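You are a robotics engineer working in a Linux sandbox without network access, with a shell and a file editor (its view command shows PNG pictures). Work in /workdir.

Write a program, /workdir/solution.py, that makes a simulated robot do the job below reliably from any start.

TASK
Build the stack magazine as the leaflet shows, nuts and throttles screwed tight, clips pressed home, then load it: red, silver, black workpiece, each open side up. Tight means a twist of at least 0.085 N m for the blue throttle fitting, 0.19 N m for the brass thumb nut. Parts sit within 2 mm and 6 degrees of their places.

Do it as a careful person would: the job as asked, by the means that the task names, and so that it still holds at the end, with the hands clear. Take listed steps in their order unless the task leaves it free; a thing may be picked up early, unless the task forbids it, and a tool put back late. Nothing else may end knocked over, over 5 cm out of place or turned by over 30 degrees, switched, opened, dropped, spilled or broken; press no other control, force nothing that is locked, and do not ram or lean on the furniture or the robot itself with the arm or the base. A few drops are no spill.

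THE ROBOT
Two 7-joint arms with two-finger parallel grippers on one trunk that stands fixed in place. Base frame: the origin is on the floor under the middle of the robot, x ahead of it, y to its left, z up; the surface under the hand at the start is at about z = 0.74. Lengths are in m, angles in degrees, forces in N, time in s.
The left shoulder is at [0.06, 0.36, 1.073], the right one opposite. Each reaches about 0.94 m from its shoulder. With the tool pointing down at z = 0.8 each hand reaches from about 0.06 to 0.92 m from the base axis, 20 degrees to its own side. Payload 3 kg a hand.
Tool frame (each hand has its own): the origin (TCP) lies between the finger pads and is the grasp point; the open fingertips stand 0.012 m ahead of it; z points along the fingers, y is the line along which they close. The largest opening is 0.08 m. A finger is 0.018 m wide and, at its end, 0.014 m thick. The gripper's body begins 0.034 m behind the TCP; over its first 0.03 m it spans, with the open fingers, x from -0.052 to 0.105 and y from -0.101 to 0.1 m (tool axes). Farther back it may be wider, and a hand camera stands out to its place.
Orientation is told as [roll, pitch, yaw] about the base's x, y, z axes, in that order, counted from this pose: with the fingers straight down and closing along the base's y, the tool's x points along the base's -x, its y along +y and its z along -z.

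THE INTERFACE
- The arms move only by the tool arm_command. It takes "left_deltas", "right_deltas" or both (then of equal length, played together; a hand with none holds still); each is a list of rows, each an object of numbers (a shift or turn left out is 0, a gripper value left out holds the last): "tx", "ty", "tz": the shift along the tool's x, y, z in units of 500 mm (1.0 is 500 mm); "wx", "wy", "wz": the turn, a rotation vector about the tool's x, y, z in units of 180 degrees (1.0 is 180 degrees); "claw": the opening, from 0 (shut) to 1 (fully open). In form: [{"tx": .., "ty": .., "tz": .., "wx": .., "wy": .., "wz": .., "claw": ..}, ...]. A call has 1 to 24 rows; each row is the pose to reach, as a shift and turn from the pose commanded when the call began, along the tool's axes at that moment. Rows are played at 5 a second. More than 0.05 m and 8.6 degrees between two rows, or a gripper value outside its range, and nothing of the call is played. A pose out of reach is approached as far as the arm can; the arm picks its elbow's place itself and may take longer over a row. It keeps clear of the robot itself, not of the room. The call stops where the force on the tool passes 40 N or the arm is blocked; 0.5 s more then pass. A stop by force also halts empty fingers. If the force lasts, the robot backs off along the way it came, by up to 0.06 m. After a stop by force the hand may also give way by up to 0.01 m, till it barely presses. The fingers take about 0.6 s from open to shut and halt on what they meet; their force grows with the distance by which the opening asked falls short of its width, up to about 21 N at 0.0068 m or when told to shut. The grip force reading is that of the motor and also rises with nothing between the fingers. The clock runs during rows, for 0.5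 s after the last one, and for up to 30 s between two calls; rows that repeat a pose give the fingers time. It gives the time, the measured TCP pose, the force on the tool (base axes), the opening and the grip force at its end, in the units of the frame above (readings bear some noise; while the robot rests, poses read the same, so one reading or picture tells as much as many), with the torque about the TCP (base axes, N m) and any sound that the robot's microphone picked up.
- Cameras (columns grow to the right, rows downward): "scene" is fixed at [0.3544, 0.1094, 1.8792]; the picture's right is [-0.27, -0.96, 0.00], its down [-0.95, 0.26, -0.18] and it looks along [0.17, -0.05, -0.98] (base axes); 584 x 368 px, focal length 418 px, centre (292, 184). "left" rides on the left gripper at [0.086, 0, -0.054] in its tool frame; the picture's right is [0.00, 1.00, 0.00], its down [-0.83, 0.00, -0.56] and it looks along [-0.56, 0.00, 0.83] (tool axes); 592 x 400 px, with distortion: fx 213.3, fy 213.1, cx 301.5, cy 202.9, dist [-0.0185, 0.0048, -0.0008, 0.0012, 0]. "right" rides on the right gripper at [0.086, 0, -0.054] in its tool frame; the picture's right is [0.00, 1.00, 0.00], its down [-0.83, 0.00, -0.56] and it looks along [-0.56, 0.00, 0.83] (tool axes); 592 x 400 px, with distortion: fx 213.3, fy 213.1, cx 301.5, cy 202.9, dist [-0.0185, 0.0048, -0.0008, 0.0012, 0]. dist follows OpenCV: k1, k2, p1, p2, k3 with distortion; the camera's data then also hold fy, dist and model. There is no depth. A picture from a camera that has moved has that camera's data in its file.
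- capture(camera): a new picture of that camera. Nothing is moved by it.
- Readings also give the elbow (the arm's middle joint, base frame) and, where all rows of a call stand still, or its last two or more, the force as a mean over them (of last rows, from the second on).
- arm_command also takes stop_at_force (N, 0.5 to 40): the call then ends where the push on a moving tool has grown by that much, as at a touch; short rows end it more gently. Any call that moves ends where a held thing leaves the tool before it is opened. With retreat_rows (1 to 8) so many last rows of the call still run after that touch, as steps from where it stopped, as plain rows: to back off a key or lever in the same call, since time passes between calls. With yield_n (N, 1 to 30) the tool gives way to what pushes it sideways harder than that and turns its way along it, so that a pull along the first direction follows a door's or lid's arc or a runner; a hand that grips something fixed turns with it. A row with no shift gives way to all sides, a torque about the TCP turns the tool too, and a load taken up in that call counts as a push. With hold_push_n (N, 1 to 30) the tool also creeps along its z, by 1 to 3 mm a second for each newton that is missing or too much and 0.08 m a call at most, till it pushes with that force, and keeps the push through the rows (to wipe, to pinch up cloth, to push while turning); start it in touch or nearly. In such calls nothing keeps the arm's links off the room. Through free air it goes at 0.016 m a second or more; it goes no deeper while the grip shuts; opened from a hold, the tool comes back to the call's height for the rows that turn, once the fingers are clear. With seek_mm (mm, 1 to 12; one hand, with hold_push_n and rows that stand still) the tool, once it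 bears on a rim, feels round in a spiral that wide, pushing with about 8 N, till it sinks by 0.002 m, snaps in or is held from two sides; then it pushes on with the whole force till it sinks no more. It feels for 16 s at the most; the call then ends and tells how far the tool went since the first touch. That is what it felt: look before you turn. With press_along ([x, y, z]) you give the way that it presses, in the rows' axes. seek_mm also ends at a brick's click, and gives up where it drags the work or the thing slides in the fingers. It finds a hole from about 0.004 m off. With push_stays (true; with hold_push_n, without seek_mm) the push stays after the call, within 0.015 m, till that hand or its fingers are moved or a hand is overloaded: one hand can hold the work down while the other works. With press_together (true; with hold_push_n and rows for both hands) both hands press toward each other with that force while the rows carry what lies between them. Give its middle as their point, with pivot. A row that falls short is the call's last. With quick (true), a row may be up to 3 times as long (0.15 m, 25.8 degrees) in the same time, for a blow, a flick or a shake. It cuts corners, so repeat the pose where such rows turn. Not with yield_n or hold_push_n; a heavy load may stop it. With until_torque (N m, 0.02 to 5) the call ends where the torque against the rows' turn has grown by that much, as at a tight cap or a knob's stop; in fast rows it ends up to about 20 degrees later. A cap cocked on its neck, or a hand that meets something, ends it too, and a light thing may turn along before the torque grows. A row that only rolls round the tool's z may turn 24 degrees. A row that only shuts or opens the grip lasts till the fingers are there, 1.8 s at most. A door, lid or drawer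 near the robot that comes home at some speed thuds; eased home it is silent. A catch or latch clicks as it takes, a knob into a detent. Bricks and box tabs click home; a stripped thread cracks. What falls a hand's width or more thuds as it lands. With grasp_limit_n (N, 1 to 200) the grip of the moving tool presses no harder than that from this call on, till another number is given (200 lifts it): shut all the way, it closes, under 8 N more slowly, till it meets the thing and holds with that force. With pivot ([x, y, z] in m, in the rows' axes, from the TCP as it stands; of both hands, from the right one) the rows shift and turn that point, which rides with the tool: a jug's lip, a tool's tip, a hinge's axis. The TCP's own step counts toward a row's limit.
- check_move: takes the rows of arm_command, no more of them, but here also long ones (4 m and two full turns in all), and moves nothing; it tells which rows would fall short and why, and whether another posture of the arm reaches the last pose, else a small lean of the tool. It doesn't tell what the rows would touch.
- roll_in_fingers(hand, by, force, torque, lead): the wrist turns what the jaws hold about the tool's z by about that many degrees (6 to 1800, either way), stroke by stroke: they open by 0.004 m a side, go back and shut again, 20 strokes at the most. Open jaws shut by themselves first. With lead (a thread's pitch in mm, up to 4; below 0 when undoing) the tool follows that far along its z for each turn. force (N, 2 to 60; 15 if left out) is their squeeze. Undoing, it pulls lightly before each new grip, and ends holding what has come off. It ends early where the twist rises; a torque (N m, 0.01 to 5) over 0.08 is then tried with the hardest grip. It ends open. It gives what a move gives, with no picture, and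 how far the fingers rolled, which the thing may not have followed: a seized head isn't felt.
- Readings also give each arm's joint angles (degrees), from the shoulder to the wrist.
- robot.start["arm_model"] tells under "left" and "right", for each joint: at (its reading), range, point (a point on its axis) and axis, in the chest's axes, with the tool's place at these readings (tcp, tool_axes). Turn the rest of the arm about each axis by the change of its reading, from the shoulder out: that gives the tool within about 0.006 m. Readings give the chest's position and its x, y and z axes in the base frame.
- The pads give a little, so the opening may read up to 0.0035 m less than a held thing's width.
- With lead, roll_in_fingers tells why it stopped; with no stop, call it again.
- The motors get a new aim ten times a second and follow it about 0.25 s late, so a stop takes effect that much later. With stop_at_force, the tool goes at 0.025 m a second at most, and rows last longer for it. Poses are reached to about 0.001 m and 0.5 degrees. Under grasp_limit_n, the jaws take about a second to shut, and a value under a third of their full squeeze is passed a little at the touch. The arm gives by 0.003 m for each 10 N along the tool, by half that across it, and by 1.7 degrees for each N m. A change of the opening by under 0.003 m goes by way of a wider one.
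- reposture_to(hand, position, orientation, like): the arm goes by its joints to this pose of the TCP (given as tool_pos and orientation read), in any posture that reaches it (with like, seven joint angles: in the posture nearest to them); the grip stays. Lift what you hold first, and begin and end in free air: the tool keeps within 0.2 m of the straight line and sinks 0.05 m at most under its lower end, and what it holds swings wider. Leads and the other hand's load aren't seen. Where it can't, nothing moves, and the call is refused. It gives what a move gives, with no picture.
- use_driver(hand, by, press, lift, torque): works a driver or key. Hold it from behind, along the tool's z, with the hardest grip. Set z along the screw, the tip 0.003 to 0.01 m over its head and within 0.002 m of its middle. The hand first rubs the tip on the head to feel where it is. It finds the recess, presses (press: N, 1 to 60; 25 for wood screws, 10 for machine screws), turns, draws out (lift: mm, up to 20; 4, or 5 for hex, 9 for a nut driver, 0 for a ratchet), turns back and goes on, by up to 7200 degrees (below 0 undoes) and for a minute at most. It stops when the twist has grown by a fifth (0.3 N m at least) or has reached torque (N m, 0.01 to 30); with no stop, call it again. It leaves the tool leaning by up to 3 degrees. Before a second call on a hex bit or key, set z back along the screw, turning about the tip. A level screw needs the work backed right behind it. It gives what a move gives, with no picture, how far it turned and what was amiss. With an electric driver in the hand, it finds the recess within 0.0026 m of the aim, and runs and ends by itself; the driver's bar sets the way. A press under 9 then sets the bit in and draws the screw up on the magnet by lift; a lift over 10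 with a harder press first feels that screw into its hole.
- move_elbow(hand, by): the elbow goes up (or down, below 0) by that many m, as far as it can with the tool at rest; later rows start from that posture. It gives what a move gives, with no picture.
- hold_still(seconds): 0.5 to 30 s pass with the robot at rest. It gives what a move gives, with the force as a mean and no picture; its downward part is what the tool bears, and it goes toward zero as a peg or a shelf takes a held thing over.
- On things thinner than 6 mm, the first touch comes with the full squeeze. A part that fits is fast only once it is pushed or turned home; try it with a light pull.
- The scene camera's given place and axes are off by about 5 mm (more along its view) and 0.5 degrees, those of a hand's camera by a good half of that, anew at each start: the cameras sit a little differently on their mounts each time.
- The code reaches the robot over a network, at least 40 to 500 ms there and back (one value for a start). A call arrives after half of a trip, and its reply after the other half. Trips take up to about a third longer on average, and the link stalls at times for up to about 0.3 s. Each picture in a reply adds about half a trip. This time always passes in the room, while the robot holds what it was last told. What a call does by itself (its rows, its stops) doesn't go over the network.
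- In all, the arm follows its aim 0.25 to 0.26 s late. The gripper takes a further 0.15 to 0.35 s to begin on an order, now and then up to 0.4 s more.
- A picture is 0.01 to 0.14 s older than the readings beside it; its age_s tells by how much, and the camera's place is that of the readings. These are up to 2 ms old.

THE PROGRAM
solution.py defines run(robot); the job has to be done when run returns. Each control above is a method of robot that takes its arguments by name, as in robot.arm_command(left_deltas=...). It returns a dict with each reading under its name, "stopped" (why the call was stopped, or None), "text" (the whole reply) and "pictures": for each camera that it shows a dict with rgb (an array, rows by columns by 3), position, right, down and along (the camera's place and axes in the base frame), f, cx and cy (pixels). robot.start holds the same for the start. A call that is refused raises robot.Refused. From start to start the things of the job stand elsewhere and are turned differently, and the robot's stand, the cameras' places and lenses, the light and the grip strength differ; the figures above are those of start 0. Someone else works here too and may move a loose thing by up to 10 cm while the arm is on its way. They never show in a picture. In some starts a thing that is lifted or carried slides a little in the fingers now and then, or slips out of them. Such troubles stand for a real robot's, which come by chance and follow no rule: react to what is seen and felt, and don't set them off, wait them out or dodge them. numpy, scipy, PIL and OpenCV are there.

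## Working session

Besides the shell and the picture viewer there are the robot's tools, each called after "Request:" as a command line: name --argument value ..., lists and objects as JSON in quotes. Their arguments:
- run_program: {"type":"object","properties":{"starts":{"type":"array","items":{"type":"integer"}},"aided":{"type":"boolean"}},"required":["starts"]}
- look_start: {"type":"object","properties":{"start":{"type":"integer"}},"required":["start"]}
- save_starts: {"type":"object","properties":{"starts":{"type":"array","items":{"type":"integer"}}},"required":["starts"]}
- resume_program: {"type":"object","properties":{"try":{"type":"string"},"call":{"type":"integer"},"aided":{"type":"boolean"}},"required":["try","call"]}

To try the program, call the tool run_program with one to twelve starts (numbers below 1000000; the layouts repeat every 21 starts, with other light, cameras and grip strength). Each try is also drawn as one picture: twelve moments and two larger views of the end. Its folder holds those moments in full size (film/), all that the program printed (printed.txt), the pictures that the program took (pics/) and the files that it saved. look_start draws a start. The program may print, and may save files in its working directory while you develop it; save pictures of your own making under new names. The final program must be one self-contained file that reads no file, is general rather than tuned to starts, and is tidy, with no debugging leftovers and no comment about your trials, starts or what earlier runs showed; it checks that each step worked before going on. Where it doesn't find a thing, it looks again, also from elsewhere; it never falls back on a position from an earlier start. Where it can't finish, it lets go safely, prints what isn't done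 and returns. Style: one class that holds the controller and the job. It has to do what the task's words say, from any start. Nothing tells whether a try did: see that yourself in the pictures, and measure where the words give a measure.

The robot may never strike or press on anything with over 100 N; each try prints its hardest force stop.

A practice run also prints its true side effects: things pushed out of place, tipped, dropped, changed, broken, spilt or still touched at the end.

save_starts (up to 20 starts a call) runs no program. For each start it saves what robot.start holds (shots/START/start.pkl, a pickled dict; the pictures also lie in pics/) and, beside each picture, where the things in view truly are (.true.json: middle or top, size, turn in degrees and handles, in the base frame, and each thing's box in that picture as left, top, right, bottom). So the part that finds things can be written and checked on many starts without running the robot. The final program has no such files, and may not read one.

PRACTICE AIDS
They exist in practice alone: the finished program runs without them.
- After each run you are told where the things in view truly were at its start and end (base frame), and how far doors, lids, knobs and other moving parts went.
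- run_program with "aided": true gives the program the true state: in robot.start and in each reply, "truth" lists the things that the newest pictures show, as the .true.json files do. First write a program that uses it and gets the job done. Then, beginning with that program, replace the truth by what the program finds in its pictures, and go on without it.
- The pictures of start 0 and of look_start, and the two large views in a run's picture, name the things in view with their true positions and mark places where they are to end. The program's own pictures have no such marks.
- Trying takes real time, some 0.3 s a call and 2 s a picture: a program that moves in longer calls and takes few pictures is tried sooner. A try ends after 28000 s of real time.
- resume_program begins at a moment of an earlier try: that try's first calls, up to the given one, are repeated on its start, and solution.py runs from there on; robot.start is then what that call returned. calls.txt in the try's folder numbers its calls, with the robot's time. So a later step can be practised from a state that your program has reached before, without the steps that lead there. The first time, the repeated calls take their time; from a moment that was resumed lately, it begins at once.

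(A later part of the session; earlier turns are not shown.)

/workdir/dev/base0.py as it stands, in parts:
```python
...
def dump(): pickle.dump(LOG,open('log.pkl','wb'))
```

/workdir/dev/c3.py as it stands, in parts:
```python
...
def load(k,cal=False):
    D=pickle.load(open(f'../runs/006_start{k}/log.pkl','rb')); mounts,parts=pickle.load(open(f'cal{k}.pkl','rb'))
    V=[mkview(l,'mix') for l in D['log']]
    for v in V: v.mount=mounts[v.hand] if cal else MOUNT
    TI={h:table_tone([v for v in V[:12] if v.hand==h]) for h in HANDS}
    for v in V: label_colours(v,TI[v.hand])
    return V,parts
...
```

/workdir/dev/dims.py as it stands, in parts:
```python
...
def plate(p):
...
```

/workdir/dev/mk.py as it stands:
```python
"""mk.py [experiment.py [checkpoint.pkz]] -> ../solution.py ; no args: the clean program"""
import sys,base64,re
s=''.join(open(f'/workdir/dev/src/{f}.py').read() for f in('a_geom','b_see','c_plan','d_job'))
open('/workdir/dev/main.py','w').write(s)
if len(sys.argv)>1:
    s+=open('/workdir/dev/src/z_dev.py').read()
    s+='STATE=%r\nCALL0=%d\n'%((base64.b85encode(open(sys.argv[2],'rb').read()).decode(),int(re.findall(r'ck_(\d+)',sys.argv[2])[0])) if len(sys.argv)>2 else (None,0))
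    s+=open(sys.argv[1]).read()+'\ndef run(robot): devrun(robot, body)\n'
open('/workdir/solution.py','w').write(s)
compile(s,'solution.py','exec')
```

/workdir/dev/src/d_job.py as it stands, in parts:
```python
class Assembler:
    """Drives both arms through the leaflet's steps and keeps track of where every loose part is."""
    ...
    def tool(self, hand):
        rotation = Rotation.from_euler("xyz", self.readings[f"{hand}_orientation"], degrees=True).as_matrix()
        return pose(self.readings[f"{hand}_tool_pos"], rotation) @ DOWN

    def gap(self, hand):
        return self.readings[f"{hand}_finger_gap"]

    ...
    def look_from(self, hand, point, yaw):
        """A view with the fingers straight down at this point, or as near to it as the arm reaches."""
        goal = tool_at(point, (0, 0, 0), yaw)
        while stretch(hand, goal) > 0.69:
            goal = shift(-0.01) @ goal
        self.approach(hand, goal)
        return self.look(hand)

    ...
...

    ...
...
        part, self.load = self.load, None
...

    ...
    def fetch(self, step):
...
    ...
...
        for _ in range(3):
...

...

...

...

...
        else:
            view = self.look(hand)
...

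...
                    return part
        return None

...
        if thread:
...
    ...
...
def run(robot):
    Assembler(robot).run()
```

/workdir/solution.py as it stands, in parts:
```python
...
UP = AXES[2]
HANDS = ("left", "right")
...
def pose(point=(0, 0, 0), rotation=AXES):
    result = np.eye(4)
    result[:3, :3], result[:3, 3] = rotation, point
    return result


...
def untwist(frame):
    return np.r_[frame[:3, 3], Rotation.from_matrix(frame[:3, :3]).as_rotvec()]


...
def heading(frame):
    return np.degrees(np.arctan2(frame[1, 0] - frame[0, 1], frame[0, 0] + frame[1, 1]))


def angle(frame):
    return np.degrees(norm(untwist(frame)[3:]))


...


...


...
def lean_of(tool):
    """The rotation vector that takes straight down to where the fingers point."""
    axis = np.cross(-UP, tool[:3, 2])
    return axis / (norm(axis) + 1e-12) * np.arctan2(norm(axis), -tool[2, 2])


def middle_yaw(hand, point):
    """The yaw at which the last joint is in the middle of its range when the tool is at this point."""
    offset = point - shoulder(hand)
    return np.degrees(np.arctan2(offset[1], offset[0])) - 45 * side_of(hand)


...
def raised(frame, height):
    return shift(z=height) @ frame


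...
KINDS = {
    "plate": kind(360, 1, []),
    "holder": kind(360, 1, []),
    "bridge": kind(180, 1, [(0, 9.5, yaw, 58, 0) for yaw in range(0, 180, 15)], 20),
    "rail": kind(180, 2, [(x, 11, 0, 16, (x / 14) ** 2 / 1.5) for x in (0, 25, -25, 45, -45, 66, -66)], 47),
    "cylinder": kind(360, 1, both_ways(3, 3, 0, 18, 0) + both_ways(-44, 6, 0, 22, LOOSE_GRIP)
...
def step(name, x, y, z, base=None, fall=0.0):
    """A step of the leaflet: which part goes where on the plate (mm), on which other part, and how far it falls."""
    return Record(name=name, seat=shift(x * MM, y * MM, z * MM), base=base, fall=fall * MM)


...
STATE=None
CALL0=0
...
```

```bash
        return [p for p in self.parts if p is not part and not p.lost and distance(p.frame, part.frame) < 0.35]

    def search(self, part, views, area, stances, count=3):
        """Places in the area that look like the part in one of these stances, the likeliest first."""
        others, found = [p for p in self.parts if p is not part and not p.lost], []
        ruled_out = part.misses + [p.frame for p in others if p.name == part.name]
        below = with_parts(np.zeros_like(self.furniture), [p for p in others if p.carrier is not part])
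        for stance in stances:
            period = KINDS[part.name].period if upright(stance) else 360
            cell = 0.002 if KINDS[part.name].grips else 0.004
            for score, frame in match_shape(part.shape, stance, views, area, period, count, cell):
                lowest = bounds(part.shape, frame)[0][2] - TABLE
                rise = np.median(below[cells(apply(frame, skin(part.shape, 0.01)))]) * (lowest < 0.005)
                slack = STANDING if stance[2, 2] > 0.9999 and not rise else PROPPED
                trial = rate(part, raised(frame, rise), nearest_views(views, frame), slack, others)
                trial.score = score - 0.3 * (rise > 0) - 0.15 * (not upright(stance))
                if all(norm((trial.frame - place)[:3, 3]) > 0.012 for place in ruled_out):
                    found.append(trial)
        return sorted(found, key=lambda trial: -trial.merit - trial.score)

    def survey(self):
        """Finds all parts and obstacles, and how each camera sits on its hand."""
        views = self.scan()
        for hand in HANDS:
            self.tones[hand] = table_tone([view for view in views if view.hand == hand])
        for view in views:
            label_colours(view, self.tones[view.hand])
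        self.parts = []
        self.plate = self.enlist("plate", views)
        if self.plate.lost:
            raise RuntimeError("the plate is not to be seen")
        self.furniture, self.free = map_furniture(views, self.parts, self.plate)
        x, y = self.plate.frame[:2, 3]
        for hand, (yaw, aside) in product(HANDS, ((75, 0.11), (0, 0.1), (-75, 0.15))):
            views.append(self.look_from(hand, (x - 0.01, y + aside * side_of(hand), 0.88), yaw * side_of(hand)))
        calibrate(self.mounts, self.parts, views, (10, 10, 8, 6, 4, 3, 2.5))
        holder = self.enlist("holder", views)
        self.parts += [new_part("reed", holder.frame @ shift(x, 0, 0.021), holder) for x in (-0.023, 0.023)]
        for name in KINDS:
            for _ in range(KINDS[name].count - sum(part.name == name for part in self.parts)):
                self.enlist(name, views)
        seen = [part for part in self.parts if not part.lost]
        calibrate(self.mounts, [p for p in seen if p.name in ("plate", "rail", "bridge", "stop")], views, (3, 2.5, 2.5))
        self.furniture, self.free = map_furniture(views, seen, self.plate)

    def enlist(self, name, views):
        """Adds a part of this kind to the known ones, as lost if the views don't show it clearly."""
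        part = new_part(name, shift(*np.reshape(WORK_AREA, (2, 2)).mean(1), TABLE))
        found = self.search(part, views, WORK_AREA, [np.eye(4)], KINDS[name].count + 2)
        part.lost = not found or found[0].merit + found[0].score < LIKELY
        part.frame = found[0].frame if found else part.frame
        self.parts.append(part)
        return part

    def settle(self, part, frame):
        """Takes note of a part's place, and of that of the parts that it carries."""
        for rider in self.parts:
            if rider.carrier is part:
                rider.frame, rider.lost = frame @ inv(part.frame) @ rider.frame, False
        part.frame, part.lost = frame, False

    def locate(self, part):
        """Looks for a part that is not where it was: first round that place, then over the whole table."""
        views = self.look_round(part.frame[:3, 3])
        if part.carrier:
            carriers = self.search(part.carrier, views, around(part.carrier.frame, 0.15), [np.eye(4)])
            if carriers and carriers[0].merit > LIKELY and distance(carriers[0].frame, part.carrier.frame) > 0.004:
                return self.settle(part.carrier, carriers[0].frame)
        found = self.search(part, views, around(part.frame, 0.2), rests(part.name))
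        if not found or found[0].merit + found[0].score < SURE:
            for hand in HANDS:
                self.park(hand)
            found = self.search(part, views + self.scan(), WORK_AREA, rests(part.name))
        if not found or found[0].merit + found[0].score < LIKELY:
            raise RuntimeError(f"the {part.name} is not to be seen")
        self.settle(part, found[0].frame)
        part.carrier = None

    def recognise(self, part, view):
        """Takes the part's exact place from a close view; False if the view doesn't show it there."""
        others, frame = self.others(part), part.frame
        slack = STANDING if frame[2, 2] > 0.9999 else PROPPED
        trials = [rate(part, frame, [view], slack, others)]
        if part.name == "pusher":
            trials.append(rate(part, frame @ turn("z", 180), [view], slack, others))
        nearby = self.search(part, [view], around(frame, 0.05), [shift(*-frame[:2, 3], -TABLE) @ frame], 1)
        best = max(trials + [trial for trial in nearby if trial.merit > trials[0].merit + 0.1], key=lambda t: t.merit)
        if best.support < 0.4 or best.colour < 0.3:
            part.lost = True
            part.misses = part.misses[-2:] + [frame]
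            return False
        if part.name == "sensor" and upright(best.frame) and arrow_skew(best, view) > 0:
            best.frame = best.frame @ turn("z", 180)
        self.settle(part, best.frame)
        return True

    def check_neighbours(self, part, view):
        """Marks the parts near this one as lost if the view shows that they are gone; True if all are in place."""
        gone = [other for other in self.others(part) if distance(other.frame, part.frame) < 0.2
                and norm((inv(camera(view)) @ other.frame)[:3, 3]) < 0.3 and vanished(other, view, self.others(other))]
        for other in gone:
            other.lost = True
        return not gone

    def track_plate(self, view):
        """Takes the plate's place from a view, or looks for it if it has been moved; False in that case."""
        trial = rate(self.plate, self.plate.frame, [view], (4, 4, 0, 0, 0, 2), self.others(self.plate))
        if trial.support < 0.3:
            self.locate(self.plate)
            return False
        self.settle(self.plate, trial.frame)
        return True

    # ------------------------------------------------------------ planning

    def target(self, step):
        """Where the step's part is to be let go, in the base frame."""
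        return raised(self.plate.frame @ step.seat, step.fall)

    def picks(self, part, maps):
        """The ways to take up a standing part; slanted jaws are a last resort."""
        found = holds(part.name, part.frame, product(HANDS, upright_grips(part.name, False)), maps)
        if not found or found[0].cost > LOOSE_GRIP:
            slanted = holds(part.name, part.frame, product(HANDS, upright_grips(part.name, True)), maps)
            found += [hold for hold in slanted if swings_free(part, hold, maps)]
        return sorted(found, key=lambda hold: hold.cost)

    def free_spots(self, part, rest, heights, shun):
        """Frames on the bare table where the part could rest, each with a cost for being crowded or out of the way."""
        room = cv2.distanceTransform(np.uint8((heights == 0) & (self.free > 0)), cv2.DIST_L2, 3) * CELL
        footprint, found = skin(part.shape, 0.01), []
        yaws = range(0, (KINDS[part.name].period or 1) if upright(rest) else 360, 30)
        for x, y in product(np.arange(0.34, 0.82, 0.02), np.arange(-0.4, 0.41, 0.02)):
            place = shift(x, y, TABLE)
            if room[cells(place[:3, 3])] < 0.02 or (shun and distance(place, shun.frame) < 0.18):
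                continue
            way = distance(place, part.frame) + distance(place, self.plate.frame)
            far = max(max(norm(place[:2, 3] - shoulder(hand)[:2]) for hand in HANDS) - 0.74, 0)
            for spot in (place @ turn("z", yaw) @ rest for yaw in yaws):
                space = room[cells(apply(spot, footprint))].min()
                if space > 0.012:
                    found.append((spot, 0.04 / min(space, 0.03) + 3 * way + 10 * far))
        found.sort(key=lambda item: item[1])
        return found[:30] + found[30::max(len(found) // 120, 1)]

    def plan_relay(self, part, picks, rest, seconds=(), shun=None):
        """How to set the part down on the table as in `rest`, where one of the second holds can take it up again."""
        heights = self.heights(part)
        maps, plans = padded(heights), []
        for spot, crowding in self.free_spots(part, rest, heights, shun) if picks else ():
            onward = min((second.cost + take.cost for second in seconds
                          for take in holds(part.name, spot, [(second.hand, second.grip)], maps)), default=np.inf)
            for pick in best_of_each_hand(picks) if onward < np.inf or not seconds else ():
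                for put in holds(part.name, spot, [(pick.hand, pick.grip)], maps, taking=False):
                    cost = pick.cost + put.cost - put.grip.cost + crowding + (onward if seconds else 0)
                    plans.append(Record(cost=cost + KINDS[part.name].relay, part=part, hold=pick, spot=spot))
        return cheapest(plans)

    def plan_righting(self, part, maps):
        """How to give a toppled part a quarter turn, or to move it to where there is room for that."""
        rest, turned, turning, moving = righting(part)
        turns, moves = (holds(part.name, part.frame, product(HANDS, grips), maps) for grips in (turning, moving))
        seconds = [Record(hand=hand, grip=grip, cost=20) for hand, grip in product(HANDS, turning)]
        return self.plan_relay(part, turns, turned) or self.plan_relay(part, moves, rest, seconds)

    def plan(self, part, step, *without):
        """How to take the part up: for its place in one go, or else for a free spot where it can be gripped anew."""
        maps = padded(self.heights(part, *without))
        if not upright(part.frame):
            return self.plan_righting(part, maps)
        firm = [grip for grip in upright_grips(part.name, False) if grip.cost < LOOSE_GRIP]
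        picks, places = self.picks(part, maps), holds(part.name, self.target(step), product(HANDS, firm), maps)
        for place in places:
            place.cost *= 2
        direct = cheapest(Record(cost=pick.cost + place.cost, part=part, hold=pick, spot=None)
                          for pick, place in product(picks, places) if pick.hand == place.hand and pick.grip is place.grip)
        if not places or (direct and direct.cost < picks[0].cost + places[0].cost + KINDS[part.name].relay + 2):
            return direct
        return cheapest([direct, self.plan_relay(part, picks, np.eye(4), best_of_each_hand(places))])

    def plan_clearing(self, part, step):
        """How to take a loose part out of the way that keeps the hand from this one."""
        near = [other for other in self.others(part) if KINDS[other.name].grips and upright(other.frame)
                and not other.carrier and distance(other.frame, part.frame) < 0.22]
        plans = []
        for other in sorted(near, key=lambda other: distance(other.frame, part.frame))[:4]:
            after = self.plan(part, step, other)
            plan = after and self.plan_relay(other, self.picks(other, padded(self.heights(other))), np.eye(4), shun=part)
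            if plan:
                plan.cost += after.cost
                plans.append(plan)
        return cheapest(plans)

    def next_move(self, step):
        spares = [part for part in self.parts if part.name == step.name and not part.lost]
        plan = cheapest(self.plan(part, step) for part in spares)
        if not plan or plan.cost > AWKWARD:
            plan = cheapest([plan, *(self.plan_clearing(part, step) for part in spares)])
        if not plan:
            raise RuntimeError(f"no hand can get at the {step.name}")
        return plan

    # ------------------------------------------------------------ handling

    def pick(self, part, hold):
        """Grips the part and lifts it; False if a close look or the fingers tell that it lies otherwise than planned."""
        hand, grip = hold.hand, hold.grip
        planned = part.frame @ hold.spin @ grip.approach
        self.approach(hand, raised(planned, 0.06))
        view = self.look(hand)
        if not self.recognise(part, view) or not self.check_neighbours(part, view):
            return False
        spin = min(spins(part.name, part.frame), key=lambda spin: angle(inv(planned) @ part.frame @ spin @ grip.approach))
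        goal = part.frame @ spin @ grip.approach
        if angle(inv(planned) @ goal) > 12 or distance(planned, goal) > 0.012:
            return False
        self.move(hand, raised(goal, 0.03), gap=grip.gap, stop_at_force=10)
        if self.move(hand, raised(goal, 0.007), 0.005, stop_at_force=6):
            self.move(hand, goal, 0.003, stop_at_force=6)
        if (self.tool(hand) - goal)[2, 3] < 0.003:
            self.set_gap(hand, 0)
        if abs(self.gap(hand) + 0.001 - grip.width) > 0.004:
            self.set_gap(hand, grip.gap)
            self.lift(hand, 0.06)
            return False
        square = angle(inv(grip.approach) @ grip.pose) < 1
        part.held = inv(self.tool(hand)) @ part.frame @ spin if square else inv(grip.pose)
        part.held[1, 3] = inv(grip.pose)[1, 3]
        part.hand, part.width, part.carrier, part.misses, self.load = hand, grip.width, None, [], part
        self.lift(hand, 0.025, 0.01)
        return True

    def measure_held(self, view):
        """Finds how the held part sits in the fingers, where it may have slid or swung."""
        part, trials = self.load, []
        for slide in SLIDES:
            guess = view.tool @ slide @ part.held
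            trials.append(rate(part, guess, [view], (2, 0.3, 1.5, 1, 3, 1), self.others(part), view.tool))
            trials[-1].merit += 0.08 * (len(trials) == 1)
        part.frame = max(trials, key=lambda trial: trial.merit).frame
        part.held = inv(view.tool) @ part.frame

    def best_spin(self, frame):
        """The turn of the held part at this frame that suits the arm best."""
        part = self.load
        maps, points = padded(self.heights(part)), hand_points(round(part.width + 0.008, 3))
        tools = [(spin, frame @ spin @ inv(part.held)) for spin in spins(part.name, frame)]
        return min(tools, key=lambda item: (pose_cost(part.hand, item[1], points, maps), stretch(part.hand, item[1])
                                            + abs(wrist_turn(part.hand, item[1])) / 1000))[0]

    def release(self):
        part, self.load = self.load, None
        part.frame = self.tool(part.hand) @ part.held
        self.set_gap(part.hand, part.width + 0.008)
        self.withdraw(part.hand)

    def withdraw(self, hand):
        self.lift(hand, 0.03, 0.008)
        self.lift(hand, 0.03, gap=0.08)

    def put_down(self, spot):
        part, hand = self.load, self.load.hand
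        spot = spot @ self.best_spin(spot)
        self.travel(hand, raised(spot @ inv(part.held), 0.025))
        self.measure_held(self.look(hand))
        goal = spot @ inv(part.held)
        if self.move(hand, raised(goal, 0.006), 0.005, stop_at_force=5):
            self.move(hand, raised(goal, -0.005), 0.002, stop_at_force=3)
        self.release()
        part.frame = shift(*(part.frame - spot)[:2, 3]) @ spot

    def let_go(self):
        """Sets a part that is still in the hand down on a free spot."""
        part = self.load
        if part:
            self.lift(part.hand, KINDS[part.name].entry + 0.01, 0.01)
            grip = Record(pose=inv(part.held), gap=round(part.width + 0.008, 3), cost=0)
            rest = min(rests(part.name), key=lambda rest: -rest[2, :3] @ (self.tool(part.hand) @ part.held)[2, :3])
            plan = self.plan_relay(part, [Record(hand=part.hand, grip=grip, cost=0)], rest)
            if not plan:
                raise RuntimeError(f"there is no room to set the {part.name} down")
            self.put_down(plan.spot)

    def fetch(self, step):
        """Gets a part for this step into a hand, in a grip that will do at its place."""
        for _ in range(12):
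            for part in [part for part in self.parts if part.lost]:
                try:
                    self.locate(part)
                except RuntimeError:
                    if part is self.plate or all(p.lost for p in self.parts if p.name == step.name):
                        raise
            plan = self.next_move(step)
            if self.pick(plan.part, plan.hold):
                if plan.spot is None:
                    return plan.part
                self.put_down(plan.spot)
        raise RuntimeError(f"the {step.name} could not be picked up")

    # ------------------------------------------------------------ the job

    def exact_target(self, step, view):
        """The step's target, moved along with the part that it lies on, as the view shows that one."""
        if not step.base:
            return self.target(step)
        base = next(done for done in self.done if done.name == step.base)
        rest = Record(shape=assembly([done for done in self.done if done is not base and not done.fall]), frame=self.plate.frame)
        frame = self.plate.frame @ base.seat
        trial = rate(new_part(base.name, frame), frame, [view], (1, 1, 0, 0, 0, 0.5), [rest, self.load])
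        return (trial.frame @ inv(frame) if trial.support > 0.35 else np.eye(4)) @ self.target(step)

    def line_up(self, step):
        """Brings the held part just over its place and returns the tool's pose at which it would be there."""
        part, hand, entry = self.load, self.load.hand, KINDS[step.name].entry
        for _ in range(4):
            spin = self.best_spin(self.target(step))
            above = raised(self.target(step) @ spin @ inv(part.held), entry + 0.02)
            if distance(above, self.tool(hand)) < 0.01 and angle(inv(above) @ self.tool(hand)) < 10:
                self.move(hand, above, 0.008)
            else:
                self.travel(hand, above)
            view = self.look(hand)
            self.measure_held(view)
            if self.track_plate(view):
                goal = self.exact_target(step, view) @ spin @ inv(part.held)
                if distance(goal, above) < 0.006 and angle(inv(goal) @ above) < 4:
                    self.move(hand, raised(goal, entry + 0.009), 0.004)
                    self.move(hand, raised(goal, entry + 0.003), 0.002)
                    return goal
        raise RuntimeError(f"the {step.name} could not be lined up")

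    def insert(self, step):
        """Lowers the held part into its place by feel and lets it go there."""
        part, hand, kind = self.load, self.load.hand, KINDS[step.name]
        for _ in range(3):
            goal = raised(self.line_up(step), kind.thread)
            beyond, self.snapped = 0 if step.fall else 0.005, False

            def short():
                return (self.tool(hand) - goal)[2, 3]

            self.move(hand, raised(goal, -beyond), 0.004, stop_at_force=6)
            if short() > 0.002 and not self.snapped:
                self.play({hand: [self.tool(hand)] * 3}, hold_push_n=6 if step.fall else 10, seek_mm=3,
                          press_along=(-self.tool(hand)[2, :3]).tolist())
            if kind.clips and not self.snapped and short() < kind.entry - 0.002:
                self.lift(hand, -short() - 0.008, 0.003, stop_at_force=18)
            if self.snapped or short() < (0.0015 if kind.clips or kind.thread else kind.entry - 0.003):
                self.release()
                return short
            self.lift(hand, kind.entry + 0.005 - short(), 0.006)
        raise RuntimeError(f"the {step.name} would not go in")

    def screw(self, part):
        """Turns a nut or a throttle that sits on its thread until it is tight; returns the hand that did it."""
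        kind, hand = KINDS[part.name], nearer_hand(part.frame[:3, 3])
        _, tip, _, width, _ = kind.grips[0]
        point = part.frame[:3, 3] + UP * (tip + 12) * MM
        outward = np.cross(point - shoulder(hand), UP)
        leans = [np.radians(degrees) * outward / norm(outward) for degrees in range(15)]
        lean = next((lean for lean in leans if stretch(hand, tool_at(point, lean, 0)) < 0.708), leans[-1])
        goal = tool_at(point + UP * 0.02 * norm(lean), lean, middle_yaw(hand, point))
        self.approach(hand, raised(goal, 0.03))
        self.move(hand, raised(goal, 0.007), 0.005, gap=(width + 12) * MM, stop_at_force=6)
        self.move(hand, goal, 0.003, stop_at_force=6)
        needed, turned, tight = 360 * kind.thread / (LEAD * MM), 0, False
        while not tight and turned < needed + 1440:
            reply = self.call("roll_in_fingers", hand=hand, by=1440, torque=kind.torque, lead=LEAD)
            turned += max(reply["fingers rolled"], 360)
            tight = "torque asked for" in (reply["stopped"] or "")
        self.withdraw(hand)
        if not tight:
            raise RuntimeError(f"the {part.name} did not come tight")
        return hand

    def inspect(self, part, step, hand, height=0.0):
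        """Checks with the camera that the part sits at its place, or this much over it."""
        if step.fall:
            point = self.target(step)[:3, 3]
            yaw = middle_yaw(hand, point)
            view = self.look_from(hand, point + UP * 0.06 + apply(turn("z", yaw), 0.086 * AXES[0]), yaw)
        else:
            view = self.look(hand)
        self.track_plate(view)
        seat, others = raised(self.plate.frame @ step.seat, height), [] if step.fall else self.others(part)
        trials = [rate(part, raised(seat, rise), [view], (1.5, 1.5, 2, 1.5, 1.5, 2), others) for rise in (0, 0.004, 0.008)]
        best = max(trials, key=lambda trial: trial.merit + 0.1 * (trial is trials[0]))
        if best.colour < 0.25:
            part.lost = True
            raise RuntimeError(f"the {part.name} did not stay in its place")
        if best.support > 0.35 and norm((best.frame - seat)[:3, 3]) > (0.012 if step.fall else 0.003):
            part.frame = best.frame
            raise RuntimeError(f"the {part.name} does not sit home")

    def mount(self, step):
        part, thread = self.fetch(step), KINDS[step.name].thread
        self.insert(step)
        self.inspect(part, step, part.hand, thread)
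        if thread:
            self.inspect(part, step, self.screw(part))
        self.parts = [other for other in self.parts if other is not part]
        self.done.append(step)
        self.plate.shape = assembly([done for done in self.done if not done.fall])

    def persist(self, task, *arguments):
        """Does a task, and after a mishap puts down what is held and tries again."""
        for attempts_left in reversed(range(ATTEMPTS)):
            try:
                self.let_go()
                return task(*arguments)
            except (RuntimeError, self.robot.Refused):
                if not attempts_left:
                    raise

    def run(self):
        try:
            self.persist(self.survey)
            for step in LEAFLET[len(self.done):]:
                self.persist(self.mount, step)
            print("The magazine is built and loaded.")
        except (RuntimeError, self.robot.Refused) as trouble:
            print(f"Stopped: {trouble}. Not done: {', '.join(step.name for step in LEAFLET[len(self.done):])}.")
        for hand in HANDS:
            with suppress(RuntimeError, self.robot.Refused):
                self.persist(self.park, hand)


def run(robot):
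    Assembler(robot).run()
EOF
python - <<'EOF'
import re
s=open('src/a_geom.py').read()
s=s.replace('from functools import cache','from contextlib import suppress\nfrom functools import cache')
s=s.replace('''def wrap(degrees''','''def distance(first, second):
    """How far apart two frames lie, seen from above."""
    return norm((first - second)[:2, 3])


def wrap(degrees''')
open('src/a_geom.py','w').write(s)
s=open('src/b_see.py').read()
s=s.replace('''    distance = cv2.distanceTransform(np.uint8(colours < 0), cv2.DIST_L2, 3) * cell
    around = (distance > 0.003) & (distance < 0.009)''','''    apart = cv2.distanceTransform(np.uint8(colours < 0), cv2.DIST_L2, 3) * cell
    border = (apart > 0.003) & (apart < 0.009)''').replace('around / around.sum()','border / border.sum()')
s=s.replace('''def match_shape(''','''def around(frame, reach):
    """The square area of the table round a frame."""
    x, y = frame[:2, 3]
    return x - reach, x + reach, y - reach, y + reach


def match_shape(''')
s=s.replace('''def arrow_skew(''','''def rate(part, guess, views, slack, others, pivot=None):
    """The part fitted to the views from a first guess, with how well they bear out its edges and its colours."""
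    trial = Record(name=part.name, shape=part.shape, frame=guess)
    others = [other for other in others if distance(other.frame, guess) < 0.35]
    trial.support = fit(trial, views, slack, (7, 5, 3, 2.5, 2.5), others, pivot)
    trial.colour = agreement(trial, views, others) or 0.0
    trial.merit = trial.support + trial.colour
    return trial


def vanished(part, view, others):
    share = agreement(part, [view], others)
    return share is not None and share < 0.1


def arrow_skew(''')
open('src/b_see.py','w').write(s)
s=open('src/c_plan.py').read()
s=s.replace('''def shoulder(hand)''','''def other_hand(hand):
    return HANDS[hand == "left"]


def nearer_hand(point):
    return HANDS[int(point[1] < 0)]


def shoulder(hand)''')
s=s.replace('def kind(period, count, grips, entry=0.0, clips=False, thread=0.0, torque=0.0):','def kind(period, count, grips, entry=0.0, clips=False, thread=0.0, torque=0.0, relay=8):')
s=s.replace('''the last `thread` mm of that by being screwed.
''','''the last `thread` mm of that by being screwed.
    `relay` is the cost of setting it down on the way, which is high for parts that topple easily.
''')
s=s.replace('''    return Record(period=period, count=count, grips=grips, entry=entry * MM, clips=clips, thread=thread * MM, torque=torque)''','''    return Record(period=period, count=count, grips=grips, entry=entry * MM, clips=clips, thread=thread * MM,
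                  torque=torque, relay=relay)''')
s=s.replace('torque=0.125)','torque=0.125, relay=30)').replace('13.6, 0)], 17.2)','13.6, 0)], 17.2, relay=40)')
s+='''SLIDES = [np.eye(4), shift(z=0.004), shift(z=0.009), shift(0.005), shift(-0.005), turn("y", 8), turn("y", -8)]
LIKELY, SURE = 1.1, 1.6
AWKWARD = 45
ATTEMPTS = 6
'''
open('src/c_plan.py','w').write(s)
EOF
cat > c6.py <<'EOF'
import sys,pickle,time
for f in('a_geom','b_see','c_plan','d_job'): exec(open(f'src/{f}.py').read())
def desc(pl):
    g=pl.hold.grip; rel=untwist(inv(g.pose)@g.approach); 
    return f'{pl.hold.hand[0]}{np.degrees(norm(lean_of(g.pose))):.0f}'+(f'x{g.pose[0,3]*1e3:.0f}' if abs(g.pose[0,3])>.02 else '')+(f'S{np.degrees(norm(rel[3:])):.0f}' if norm(rel[3:])>.01 else '')+f'({pl.cost:.0f})'
for k in map(int,sys.argv[1:]):
    parts,H,free=pickle.load(open(f'map{k}.pkl','rb'))
    A=Assembler(Record(start={})); A.parts=[new_part(p.kind,p.frame) for p in parts]; A.furniture=H; A.free=free
    A.plate=A.parts[0]
    for p in A.parts:
        if p.name=='reed': p.carrier=[q for q in A.parts if q.name=='holder'][0]
    out=[]; t0=time.time()
    for st in LEAFLET:
        o=st.name[:4]+':'
        for _ in range(4):
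            try: pl=A.next_move(st)
            except RuntimeError: o+='NONE'; pl=Record(part=[p for p in A.parts if p.name==st.name][0]); break
            o+=(pl.part.name if pl.part.name!=st.name else '')+desc(pl)
            if pl.spot is None: break
            pl.part.frame=pl.spot; o+='>'
        out.append(o)
        A.parts=[p for p in A.parts if p is not pl.part]; A.done.append(st); A.plate.shape=assembly([d for d in A.done if not d.fall])
    print(k,round(time.time()-t0),' '.join(out),flush=True)
EOF
export OMP_NUM_THREADS=1 OPENBLAS_NUM_THREADS=1; (python c6.py 1 2 3 4 5 6 > o1 2>&1 &  python c6.py 7 8 9 10 11 12 > o2 2>&1; wait); cat o1 o2
```

```text
1 4 rail:l0(2) rail:l20x-25(14) stop:l10(7) push:l0(8) cyli:l0(2) thro:l0(2) thro:l0(3) pin:l0(8) sens:l20(7) reed:l0(3) reed:l0(3) brid:r0(2) nut:r0(2) nut:r0(3) tube:r0(0) red :r0(8) silv:r0(8) blac:r0(8)
2 6 rail:l10(7) rail:l30x-45S31(57)>r0(2) stop:r0(6) push:l0(10) cyli:l0(2) thro:l0(2) thro:l0(3) pin:r0(8) sens:r10(4) reed:l0(3) reed:l0(3) brid:r10(5) nut:r0(2) nut:r20(8) tube:r0(0) red :r0(8) silv:r0(8) blac:r0(8)
3 8 rail:l0(16)>r0(3) rail:l20(62)>r20x-45(44) stop:r0(9) push:r20(29) cyli:l10(4) thro:l0(2) thro:l10(4) pin:l10(12) sens:l0(15)>r10(5) reed:l0(3) reed:l0(5) brid:r10(4) nut:r0(3) nut:r10(6) tube:r10(2) red :r40(24) silv:r10(10) blac:r10(10)
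4 7 rail:l20(10) rail:l0S19(38)>r10(6) stop:r0(6) push:l0(24) cyli:l0(2) thro:l0(2) thro:l0(3) pin:l10(12) sens:l0(15)>r10(4) reed:l0(3) reed:l0(4) brid:r20(8) nut:r0(2) nut:r0(4) tube:r0(0) red :r0(8) silv:r0(8) blac:r0(8)
5 6 rail:l0(2) rail:l20x-25(15) stop:l20(12) push:l0(20)>l0(8) cyli:l0(2) thro:l0(2) thro:l0(2) pin:l0(8) sens:l10(27)>r10(5) reed:l0(3) reed:l0(3) brid:r0(3) nut:r0(2) nut:r0(2) tube:r0(0) red :r0(8) silv:r0(8) blac:r0(8)
6 5 rail:l20(9) rail:r20(10) stop:r0(5) push:l30(35)>r0(9) cyli:l0(3) thro:l0(2) thro:r10(4) pin:l0(9) sens:r10(4) reed:l0(3) reed:l0(3) brid:r0(3) nut:r0(2) nut:r0(3) tube:r0(0) red :r0(8) silv:r0(8) blac:r0(8)
7 6 rail:l0(2) rail:l0(2) stop:l40(30)>l0(5) push:l0(9) cyli:l30(18)>r0(2) thro:l0(2) thro:l0(3) pin:l0(8) sens:r0(14)>l10(4) reed:r0(3) reed:r0(3) brid:r0(2) nut:l0(2) nut:l0(2) tube:r10(2) red :r0(8) silv:r30(17) blac:r0(9)
8 11 rail:l10(4) rail:l0(16)>r0(4) stop:l0(17)>r0(6) push:l20(30) cyli:l0(2) thro:l0(2) thro:l20(9) pin:l0(8) sens:l0(15)>r10(4) reed:l0(3) reed:l0(3) brid:tuber10(51)>r50(39)>l10(5) nut:r0(2) nut:r0(2) tube:r0(0) red :r0(8) silv:r0(8) blac:r0(8)
9 4 rail:l0(4) rail:l20(10) stop:r10(13) push:l0(9) cyli:l0(2) thro:l0(2) thro:l0(2) pin:l0(8) sens:l0(15)>r10(4) reed:l0(3) reed:l0(3) brid:r0(3) nut:r0(2) nut:r10(6) tube:r0(0) red :r20(17) silv:r0(8) blac:r0(8)
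10 5 rail:l0(2) rail:l0(2) stop:l0(5) push:l0(9) cyli:l20(16)>l0(2) thro:l0(2) thro:r0(2) pin:r20(14) sens:l10(5) reed:l0(3) reed:l0(3) brid:r0(2) nut:l0(2) nut:l0(2) tube:r0(0) red :r0(8) silv:l0(8) blac:r20(13)
11 5 rail:l0(2) rail:l0(2) stop:l0(6) push:l0(21)>l0(9) cyli:l20(11) thro:l0(2) thro:l40(15) pin:r0(8) sens:l10(5) reed:l0(3) reed:r0(5) brid:r0(2) nut:l0(2) nut:l0(2) tube:r0(0) red :r0(8) silv:r0(8) blac:r0(8)
12 5 rail:l20(8) rail:l10x-45(28)>l10(8) stop:l20(11) push:l0(8) cyli:l0(2) thro:l0(2) thro:l0(2) pin:l0(8) sens:l30(12) reed:l0(3) reed:l0(3) brid:r10(4) nut:r0(3) nut:r10(5) tube:l0(1) red :l10(12) silv:r10(10) blac:l10(10)
```

```bash
cd /workdir/dev; wc -l src/*.py; python - <<'EOF'
s=open('src/d_job.py').read()
s=s.replace('''                self.release()
                return short
''','''                return self.release()
''')
s=s.replace('''    def mount(self, step):
        part, thread = self.fetch(step), KINDS[step.name].thread
        self.insert(step)
        self.inspect(part, step, part.hand, thread)
        if thread:''','''    def in_place(self, step):
        """A part that already sits in the step's place, or on its thread there, after an earlier attempt."""
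        seat, thread = self.plate.frame @ step.seat, KINDS[step.name].thread
        for part in self.parts:
            if part.name == step.name and distance(part.frame, seat) < 0.03:
                hand = nearer_hand(seat[:3, 3])
                self.look_from(hand, self.target(step)[:3, 3] + UP * (0.09 + thread), middle_yaw(hand, seat[:3, 3]))
                with suppress(RuntimeError):
                    self.inspect(part, step, hand, thread / 2, thread / 2)
                    part.frame, part.lost = raised(seat, np.clip(part.frame[2, 3] - seat[2, 3], 0, thread)), False
                    return part
        return None

    def mount(self, step):
        part, thread = self.in_place(step), KINDS[step.name].thread
        if not part:
            part = self.fetch(step)
            self.insert(step)
            self.inspect(part, step, part.hand, thread)
        if thread:''')
s=s.replace('''    def inspect(self, part, step, hand, height=0.0):
        """Checks with the camera that the part sits at its place, or this much over it."""''','''    def inspect(self, part, step, hand, height=0.0, leeway=0.0):
        """Checks with the camera that the part sits at its place, or this much over it."""''')
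s=s.replace('''        if best.support > 0.35 and norm((best.frame - seat)[:3, 3]) > (0.012 if step.fall else 0.003):
            part.frame = best.frame
            raise RuntimeError(f"the {part.name} does not sit home")
''','''        if best.support > 0.35 and norm((best.frame - seat)[:3, 3]) > (0.012 if step.fall else 0.003 + leeway):
            part.frame = best.frame
            raise RuntimeError(f"the {part.name} does not sit home")
        part.frame[2, 3] = best.frame[2, 3] if leeway else part.frame[2, 3]
''')
open('src/d_job.py','w').write(s)
EOF
cat > src/z_dev.py <<'EOF'


# ======== development harness (not part of the final program)
import pickle, zlib, base64, time as _time, traceback, sys as _sys
np.set_printoptions(suppress=True, linewidth=200, precision=1)
DEV = Record(n=0, views=[], truth={}, last={}, log=open('log.txt', 'w'), job=open('job.txt', 'w'), t=0, A=None, rates=[])
def say(*a):
    print(f'[{DEV.n}]', *a, file=DEV.log, flush=True)
def job(*a):
    say('##', *a); print(f'[{DEV.n}]', *a, file=DEV.job, flush=True)
def mm(T): return untwist(T) * [1e3, 1e3, 1e3, 57.296, 57.296, 57.296]
class Proxy:
    def __init__(s, r): s._r = r; s.start = r.start; s.Refused = r.Refused
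    def __getattr__(s, name):
        def f(**k):
            DEV.n += 1
            try: r = getattr(s._r, name)(**k)
            except s.Refused as e:
                job('!REFUSED', name, str(e)[:200]); raise
            DEV.t = r.get('time', DEV.t)
            for t in r.get('truth', []) or []: DEV.truth.setdefault(t['name'], []).append((DEV.n, t['centre'], t.get('yaw'), t.get('tilt')))
            if name not in ('capture',):
                h = k.get('hand') or ('left' if 'left_deltas' in k else 'right')
                opts = {a: b for a, b in k.items() if 'deltas' not in a and a not in ('press_along', 'hand')}
                rows = k.get(h + '_deltas', [])
                if rows and 'claw' in rows[0]: opts['gap'] = round(rows[0]['claw'] * 80, 1)
                known = ('time', 'chest', 'stops so far') + tuple(x + y for x in HANDS for y in ('_', ' joints allow'))
                extra = [l for l in r['text'].split('\n') if l.strip() and not l.startswith(known)]
                if h + '_tool_pos' in r:
                    say(f"{r['time']:.0f}s", name[:4], h[0], len(rows), opts or '', 'at', np.array(r[h + '_tool_pos']) * 1e3, np.array(r[h + '_orientation']), 'F', r[h + '_ft_force'], 'M', r[h+'_moment'], 'gap', round(r[h + '_finger_gap'] * 1e3, 1), r[h + '_finger_force'], *extra, '| q', [round(x) for x in r[h + '_joint angles']] if len(rows) > 5 or extra else '')
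                else: say(name, r['text'])
                st = r.get('stopped') or ''
                if name == 'roll_in_fingers': job('  roll', r.get('fingers rolled'), f"z {r[h + '_tool_pos'][2] * 1e3:.1f}", st[:70], r.get('heard', ''))
                elif 'seek_mm' in k: job('  seek', [v for a, v in r.items() if 'went' in a], st.split(': ', 1)[-1][:60], r.get('heard', ''))
                elif name == 'reposture_to': job('  !reposture', h)
                elif st and 'as much as was asked' not in st: job('  !stop', st[:120], r.get('heard', ''))
                elif any('out of reach' in l for l in extra): job('  !reach', [l[-110:] for l in extra if 'out of reach' in l])
                elif r.get('heard'): job('  heard', r['heard'])
            return r
        return f
def wrap_method(name, before=None, after=None):
    old = getattr(Assembler, name)
    def new(self, *a, **k):
        if before: before(self, *a)
        try: r = old(self, *a, **k)
        except RuntimeError as e:
            if not getattr(e, 'told', 0): e.told = 1; job('!!', name, e)
            raise
        if after: after(self, r, *a)
        return r
    setattr(Assembler, name, new)
def _looked(self, v, hand):
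    v.n = DEV.n
    DEV.views.append(dict(n=DEV.n, hand=hand, tool=v.tool, gap=v.gap, intr=(v.fx, v.fy, v.cx, v.cy, v.dist), parts=[(p.name, p.frame.copy()) for p in self.parts], done=len(self.done), png=cv2.imencode('.png', np.uint8(np.clip(v.image + .5, 0, 255)))[1]))
def where(F): return f'{F[:3, 3] * 1e3} {heading(F):.0f}' + (f' tilt {np.degrees(np.arccos(min(F[2, 2], 1))):.0f}' if F[2, 2] < .9995 else '')
_rate = rate
def rate(part, guess, views, slack, others, pivot=None):
    t = _rate(part, guess, views, slack, others, pivot); t.guess = guess; t.by = _sys._getframe(1).f_code.co_name
    DEV.rates.append(t); return t
def rated(tag, name, by=None):
    T = [t for t in DEV.rates if t.name == name and (by is None or t.by in by)]
    if T:
        t = max(T, key=lambda t: t.merit); d = mm(inv(T[0].guess) @ t.frame)
        job(f'  {tag} {name} s{t.support:.2f} c{t.colour:.2f}', (f'#{[q is t for q in T].index(True)}' if t is not T[0] else ''), 'd', d)
def clear(*a): DEV.rates = []
def _planned(self, p, step):
    g = p.hold.grip; rel = angle(inv(g.pose) @ g.approach)
    job(f'  plan {p.part.name} {where(p.part.frame)} {p.hold.hand[0]} lean {np.degrees(norm(lean_of(p.part.frame @ p.hold.spin @ g.pose))):.0f} x {g.pose[0, 3] * 1e3:.0f} slant {rel:.0f} cost {p.cost:.0f}', '' if p.spot is None else '-> ' + where(p.spot))
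def _surveyed(self, r):
    job('survey', 'lost:', [p.name for p in self.parts if p.lost], 'plate', where(self.plate.frame))
def _enlisted(self, p, name, views):
    t = max([t for t in DEV.rates if t.frame is p.frame] or DEV.rates[:1], key=lambda t: t.merit)
    (job if t.merit + t.score < SURE else say)(f'  enlist {name} {where(p.frame)} m{t.score:.2f} s{t.support:.2f} c{t.colour:.2f}')
def _mount(self, step):
    job(f'== {len(self.done)} {step.name} t={DEV.t:.0f}'); checkpoint(self)
def _located(self, r, part):
    T = sorted([t for t in DEV.rates if t.name == part.name], key=lambda t: -t.merit - t.score)[:3]
    job('  !located', part.name, where(part.frame), [f'{where(t.frame)} m{t.score:.2f} s{t.support:.2f} c{t.colour:.2f}' for t in T])
def _neigh(self, r, part, view):
    if not r: job('  !neighbours gone', [p.name for p in self.parts if p.lost])
def _picked(self, r, part, hold):
    job('  picked' if r else '  !not picked', f'gap {self.gap(hold.hand) * 1e3:.1f}')
def _lined(self, goal, step): DEV.goal = goal
def _release(self):
    if getattr(DEV, 'goal', None) is not None: job('  release off', (self.tool(self.load.hand) - DEV.goal)[:3, 3] * 1e3, 'snap' if self.snapped else '')
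    DEV.goal = None
wrap_method('look', None, _looked)
wrap_method('survey', None, _surveyed)
wrap_method('enlist', clear, _enlisted)
wrap_method('next_move', None, _planned)
wrap_method('locate', clear, _located)
wrap_method('recognise', clear, lambda s, r, p, v: rated('see' if r else '!unseen', p.name))
wrap_method('check_neighbours', None, _neigh)
wrap_method('measure_held', clear, lambda s, r, v: rated('held', s.load.name))
wrap_method('track_plate', clear, lambda s, r, v: rated('plate' if r else '!plate', 'plate'))
wrap_method('exact_target', clear, lambda s, r, st, v: rated('base', st.base))
wrap_method('pick', None, _picked)
wrap_method('line_up', None, _lined)
wrap_method('release', _release)
_inspect = Assembler.inspect
def inspect(self, part, *a):
    try: return _inspect(self, part, *a)
    finally: rated('inspect', part.name, ('inspect', '<listcomp>'))
Assembler.inspect = inspect
for _n in ('mount',): wrap_method(_n, _mount)
for _n in ('call', 'travel', 'insert', 'screw', 'fetch', 'let_go'): wrap_method(_n)
def checkpoint(self):
    state = {k: v for k, v in self.__dict__.items() if k not in ('robot', 'readings')}
    open(f'ck_{DEV.n}.pkz', 'wb').write(zlib.compress(pickle.dumps(state)))
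def devrun(robot, body):
    A = DEV.A = Assembler(Proxy(robot))
    if STATE:
        A.__dict__.update(pickle.loads(zlib.decompress(base64.b85decode(STATE)))); DEV.n = CALL0
        Assembler.survey = lambda self: None
    t0 = _time.time()
    try: body(A)
    except Exception: job('!!!CRASH', traceback.format_exc()); print(traceback.format_exc()[-400:])
    finally:
        pickle.dump(dict(views=DEV.views, truth=DEV.truth, mounts=A.mounts, tones=A.tones), open('dev.pkl', 'wb'))
        job('end', len(A.done), 'sim', A.readings['time'], 'real', round(_time.time() - t0))
EOF
cat > e0.py <<'EOF'
def body(A): A.run()
EOF
python mk.py e0.py && cd .. && python -c "
import ast;ast.parse(open('solution.py').read())
exec(open('solution.py').read()); print('ok')"; rm -f log.txt job.txt
```

```text
  246 src/a_geom.py
  269 src/b_see.py
  340 src/c_plan.py
  572 src/d_job.py
   57 src/z_dev.py
 1484 total
ok
```

Request:
run_program --starts '[0,13,14]' --aided true

```text
start 0: the program ran to its end; ended at 2789 s after 369 calls; force stops 0; side effects: none; picture: runs/017_start0/film.png
truly, at the start (base frame, m): feeder base plate middle [0.7, 0.075, 0.771], turned -90.0 degrees; gold guide rail middle [0.74, 0.362, 0.753], turned -90.0 degrees; gold guide rail middle [0.886, 0.417, 0.753], turned 89.0 degrees; white pusher middle [0.678, 0.366, 0.751], turned -77.0 degrees; orange link pin middle [0.505, 0.301, 0.756], turned -92.0 degrees; red end stop middle [0.839, 0.37, 0.756], turned -179.0 degrees; blue tube bridge middle [0.843, -0.229, 0.75], turned 39.0 degrees; clear magazine tube middle [0.595, -0.113, 0.775], turned 138.0 degrees; red workpiece middle [0.526, -0.235, 0.752], turned 150.0 degrees; silver workpiece middle [0.713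, -0.173, 0.752], turned 11.0 degrees; black workpiece middle [0.603, -0.253, 0.752], turned -51.0 degrees; push cylinder middle [0.555, 0.32, 0.751], turned -97.0 degrees; blue throttle fitting middle [0.789, -0.08, 0.757], turned 171.0 degrees; blue throttle fitting middle [0.623, 0.08, 0.757], turned 8.0 degrees; black reed switch middle [0.543, 0.022, 0.772], turned -91.0 degrees; black reed switch middle [0.542, -0.024, 0.772], turned -91.0 degrees
truly, at the end (base frame, m): feeder base plate middle [0.694, 0.076, 0.771], turned -92.0 degrees; gold guide rail middle [0.662, -0.003, 0.767], turned -91.0 degrees; gold guide rail middle [0.721, -0.005, 0.767], turned 88.0 degrees; white pusher middle [0.693, 0.066, 0.765], turned -92.0 degrees; orange link pin middle [0.694, 0.104, 0.774], turned -101.0 degrees; red end stop middle [0.688, -0.089, 0.77], turned -92.0 degrees; blue tube bridge middle [0.691, -0.005, 0.791], turned 88.0 degrees; clear magazine tube middle [0.595, -0.113, 0.775], turned 138.0 degrees; red workpiece middle [0.526, -0.235, 0.752], turned 150.0 degrees; silver workpiece middle [0.713, -0.173, 0.752], turned 11.0 degrees; black workpiece middle [0.603, -0.253, 0.752], turned -51.0 degrees; push cylinder middle [0.696, 0.168, 0.771], turned -92.0 degrees; blue throttle fitting middle [0.696, 0.142, 0.793], turned -175.0 degrees; blue throttle fitting middle [0.698, 0.23, 0.793], turned -42.0 degrees; black reed switch middle [0.696, 0.166, 0.779], turned -92.0 degrees; black reed switch middle [0.698, 0.206, 0.779], turned -92.0 degrees
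Stopped: the nut did not come tight. Not done: nut, nut, tube, red workpiece, silver workpiece, black workpiece.

start 13: the program ran to its end; ended at 2221 s after 420 calls; force stops 0; side effects: none; picture: runs/017_start13/film.png
truly, at the start (base frame, m): feeder base plate middle [0.723, 0.045, 0.771], turned -85.0 degrees; gold guide rail middle [0.687, 0.361, 0.753], turned 178.0 degrees; gold guide rail middle [0.885, 0.379, 0.753], turned 16.0 degrees; white pusher middle [0.49, 0.383, 0.751], turned 50.0 degrees; orange link pin middle [0.479, 0.206, 0.756], turned 74.0 degrees; red end stop middle [0.524, 0.275, 0.756], turned 38.0 degrees; blue tube bridge middle [0.76, -0.244, 0.75], turned 41.0 degrees; clear magazine tube middle [0.463, -0.303, 0.775], turned 81.0 degrees; red workpiece middle [0.575, -0.172, 0.752], turned 1.0 degrees; silver workpiece middle [0.534, -0.301, 0.752], turned 9.0 degrees; black workpiece middle [0.478, -0.051, 0.752], turned 55.0 degrees; push cylinder middle [0.716, 0.314, 0.751], turned 174.0 degrees; blue throttle fitting middle [0.604, 0.163, 0.757], turned 134.0 degrees; blue throttle fitting middle [0.468, 0.083, 0.757], turned -156.0 degrees; black reed switch middle [0.545, -0.017, 0.772], turned -90.0 degrees; black reed switch middle [0.545, -0.063, 0.772], turned -90.0 degrees
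truly, at the end (base frame, m): feeder base plate middle [0.719, 0.045, 0.771], turned -86.0 degrees; gold guide rail middle [0.695, -0.036, 0.767], turned 94.0 degrees; gold guide rail middle [0.754, -0.032, 0.767], turned -86.0 degrees; white pusher middle [0.721, 0.035, 0.765], turned -86.0 degrees; orange link pin middle [0.718, 0.073, 0.774], turned 64.0 degrees; red end stop middle [0.731, -0.119, 0.77], turned -86.0 degrees; blue tube bridge middle [0.725, -0.034, 0.791], turned 94.0 degrees; clear magazine tube middle [0.725, -0.034, 0.824], turned 86.0 degrees; red workpiece middle [0.725, -0.035, 0.766], turned 6.0 degrees; silver workpiece middle [0.724, -0.035, 0.791], turned 27.0 degrees; black workpiece middle [0.726, -0.035, 0.816], turned 89.0 degrees; push cylinder middle [0.713, 0.138, 0.771], turned -86.0 degrees; blue throttle fitting middle [0.714, 0.111, 0.793], turned 167.0 degrees; blue throttle fitting middle [0.708, 0.199, 0.793], turned -132.0 degrees; black reed switch middle [0.713, 0.135, 0.779], turned -83.0 degrees; black reed switch middle [0.71, 0.175, 0.779], turned -86.0 degrees
The magazine is built and loaded.

start 14: the program ran to its end; ended at 898 s after 512 calls; force stops 0; side effects: none; picture: runs/017_start14/film.png
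truly, at the start (base frame, m): feeder base plate middle [0.713, -0.02, 0.771], turned -97.0 degrees; gold guide rail middle [0.715, 0.285, 0.753], turned -85.0 degrees; gold guide rail middle [0.91, 0.271, 0.753], turned 130.0 degrees; white pusher middle [0.644, 0.314, 0.751], turned -63.0 degrees; orange link pin middle [0.498, 0.284, 0.756], turned 12.0 degrees; red end stop middle [0.643, 0.211, 0.756], turned -69.0 degrees; blue tube bridge middle [0.766, -0.295, 0.75], turned -100.0 degrees; clear magazine tube middle [0.833, -0.402, 0.775], turned 130.0 degrees; red workpiece middle [0.508, -0.266, 0.752], turned -32.0 degrees; silver workpiece middle [0.589, -0.304, 0.752], turned 62.0 degrees; black workpiece middle [0.578, -0.217, 0.752], turned 31.0 degrees; push cylinder middle [0.559, 0.209, 0.751], turned -80.0 degrees; blue throttle fitting middle [0.601, -0.149, 0.757], turned 65.0 degrees; blue throttle fitting middle [0.487, 0.349, 0.757], turned -95.0 degrees; black reed switch middle [0.533, -0.059, 0.772], turned -86.0 degrees; black reed switch middle [0.537, -0.105, 0.772], turned -86.0 degrees
truly, at the end (base frame, m): feeder base plate middle [0.713, -0.02, 0.771], turned -97.0 degrees; gold guide rail middle [0.624, 0.104, 0.815], turned -171.0 degrees; gold guide rail middle [0.675, -0.096, 0.767], turned 83.0 degrees; white pusher middle [0.644, 0.314, 0.751], turned -63.0 degrees; orange link pin middle [0.498, 0.284, 0.756], turned 12.0 degrees; red end stop middle [0.643, 0.211, 0.756], turned -69.0 degrees; blue tube bridge middle [0.766, -0.295, 0.75], turned -100.0 degrees; clear magazine tube middle [0.833, -0.402, 0.775], turned 130.0 degrees; red workpiece middle [0.508, -0.266, 0.752], turned -32.0 degrees; silver workpiece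 middle [0.589, -0.304, 0.752], turned 62.0 degrees; black workpiece middle [0.578, -0.217, 0.752], turned 31.0 degrees; push cylinder middle [0.559, 0.209, 0.751], turned -80.0 degrees; blue throttle fitting middle [0.601, -0.149, 0.757], turned 65.0 degrees; blue throttle fitting middle [0.487, 0.349, 0.757], turned -95.0 degrees; black reed switch middle [0.533, -0.059, 0.772], turned -86.0 degrees; black reed switch middle [0.537, -0.105, 0.772], turned -86.0 degrees
Stopped: the rail could not be picked up. Not done: rail, stop, pusher, cylinder, throttle, throttle, pin, sensor, reed, reed, bridge, nut, nut, tube, red workpiece, silver workpiece, black workpiece.
```

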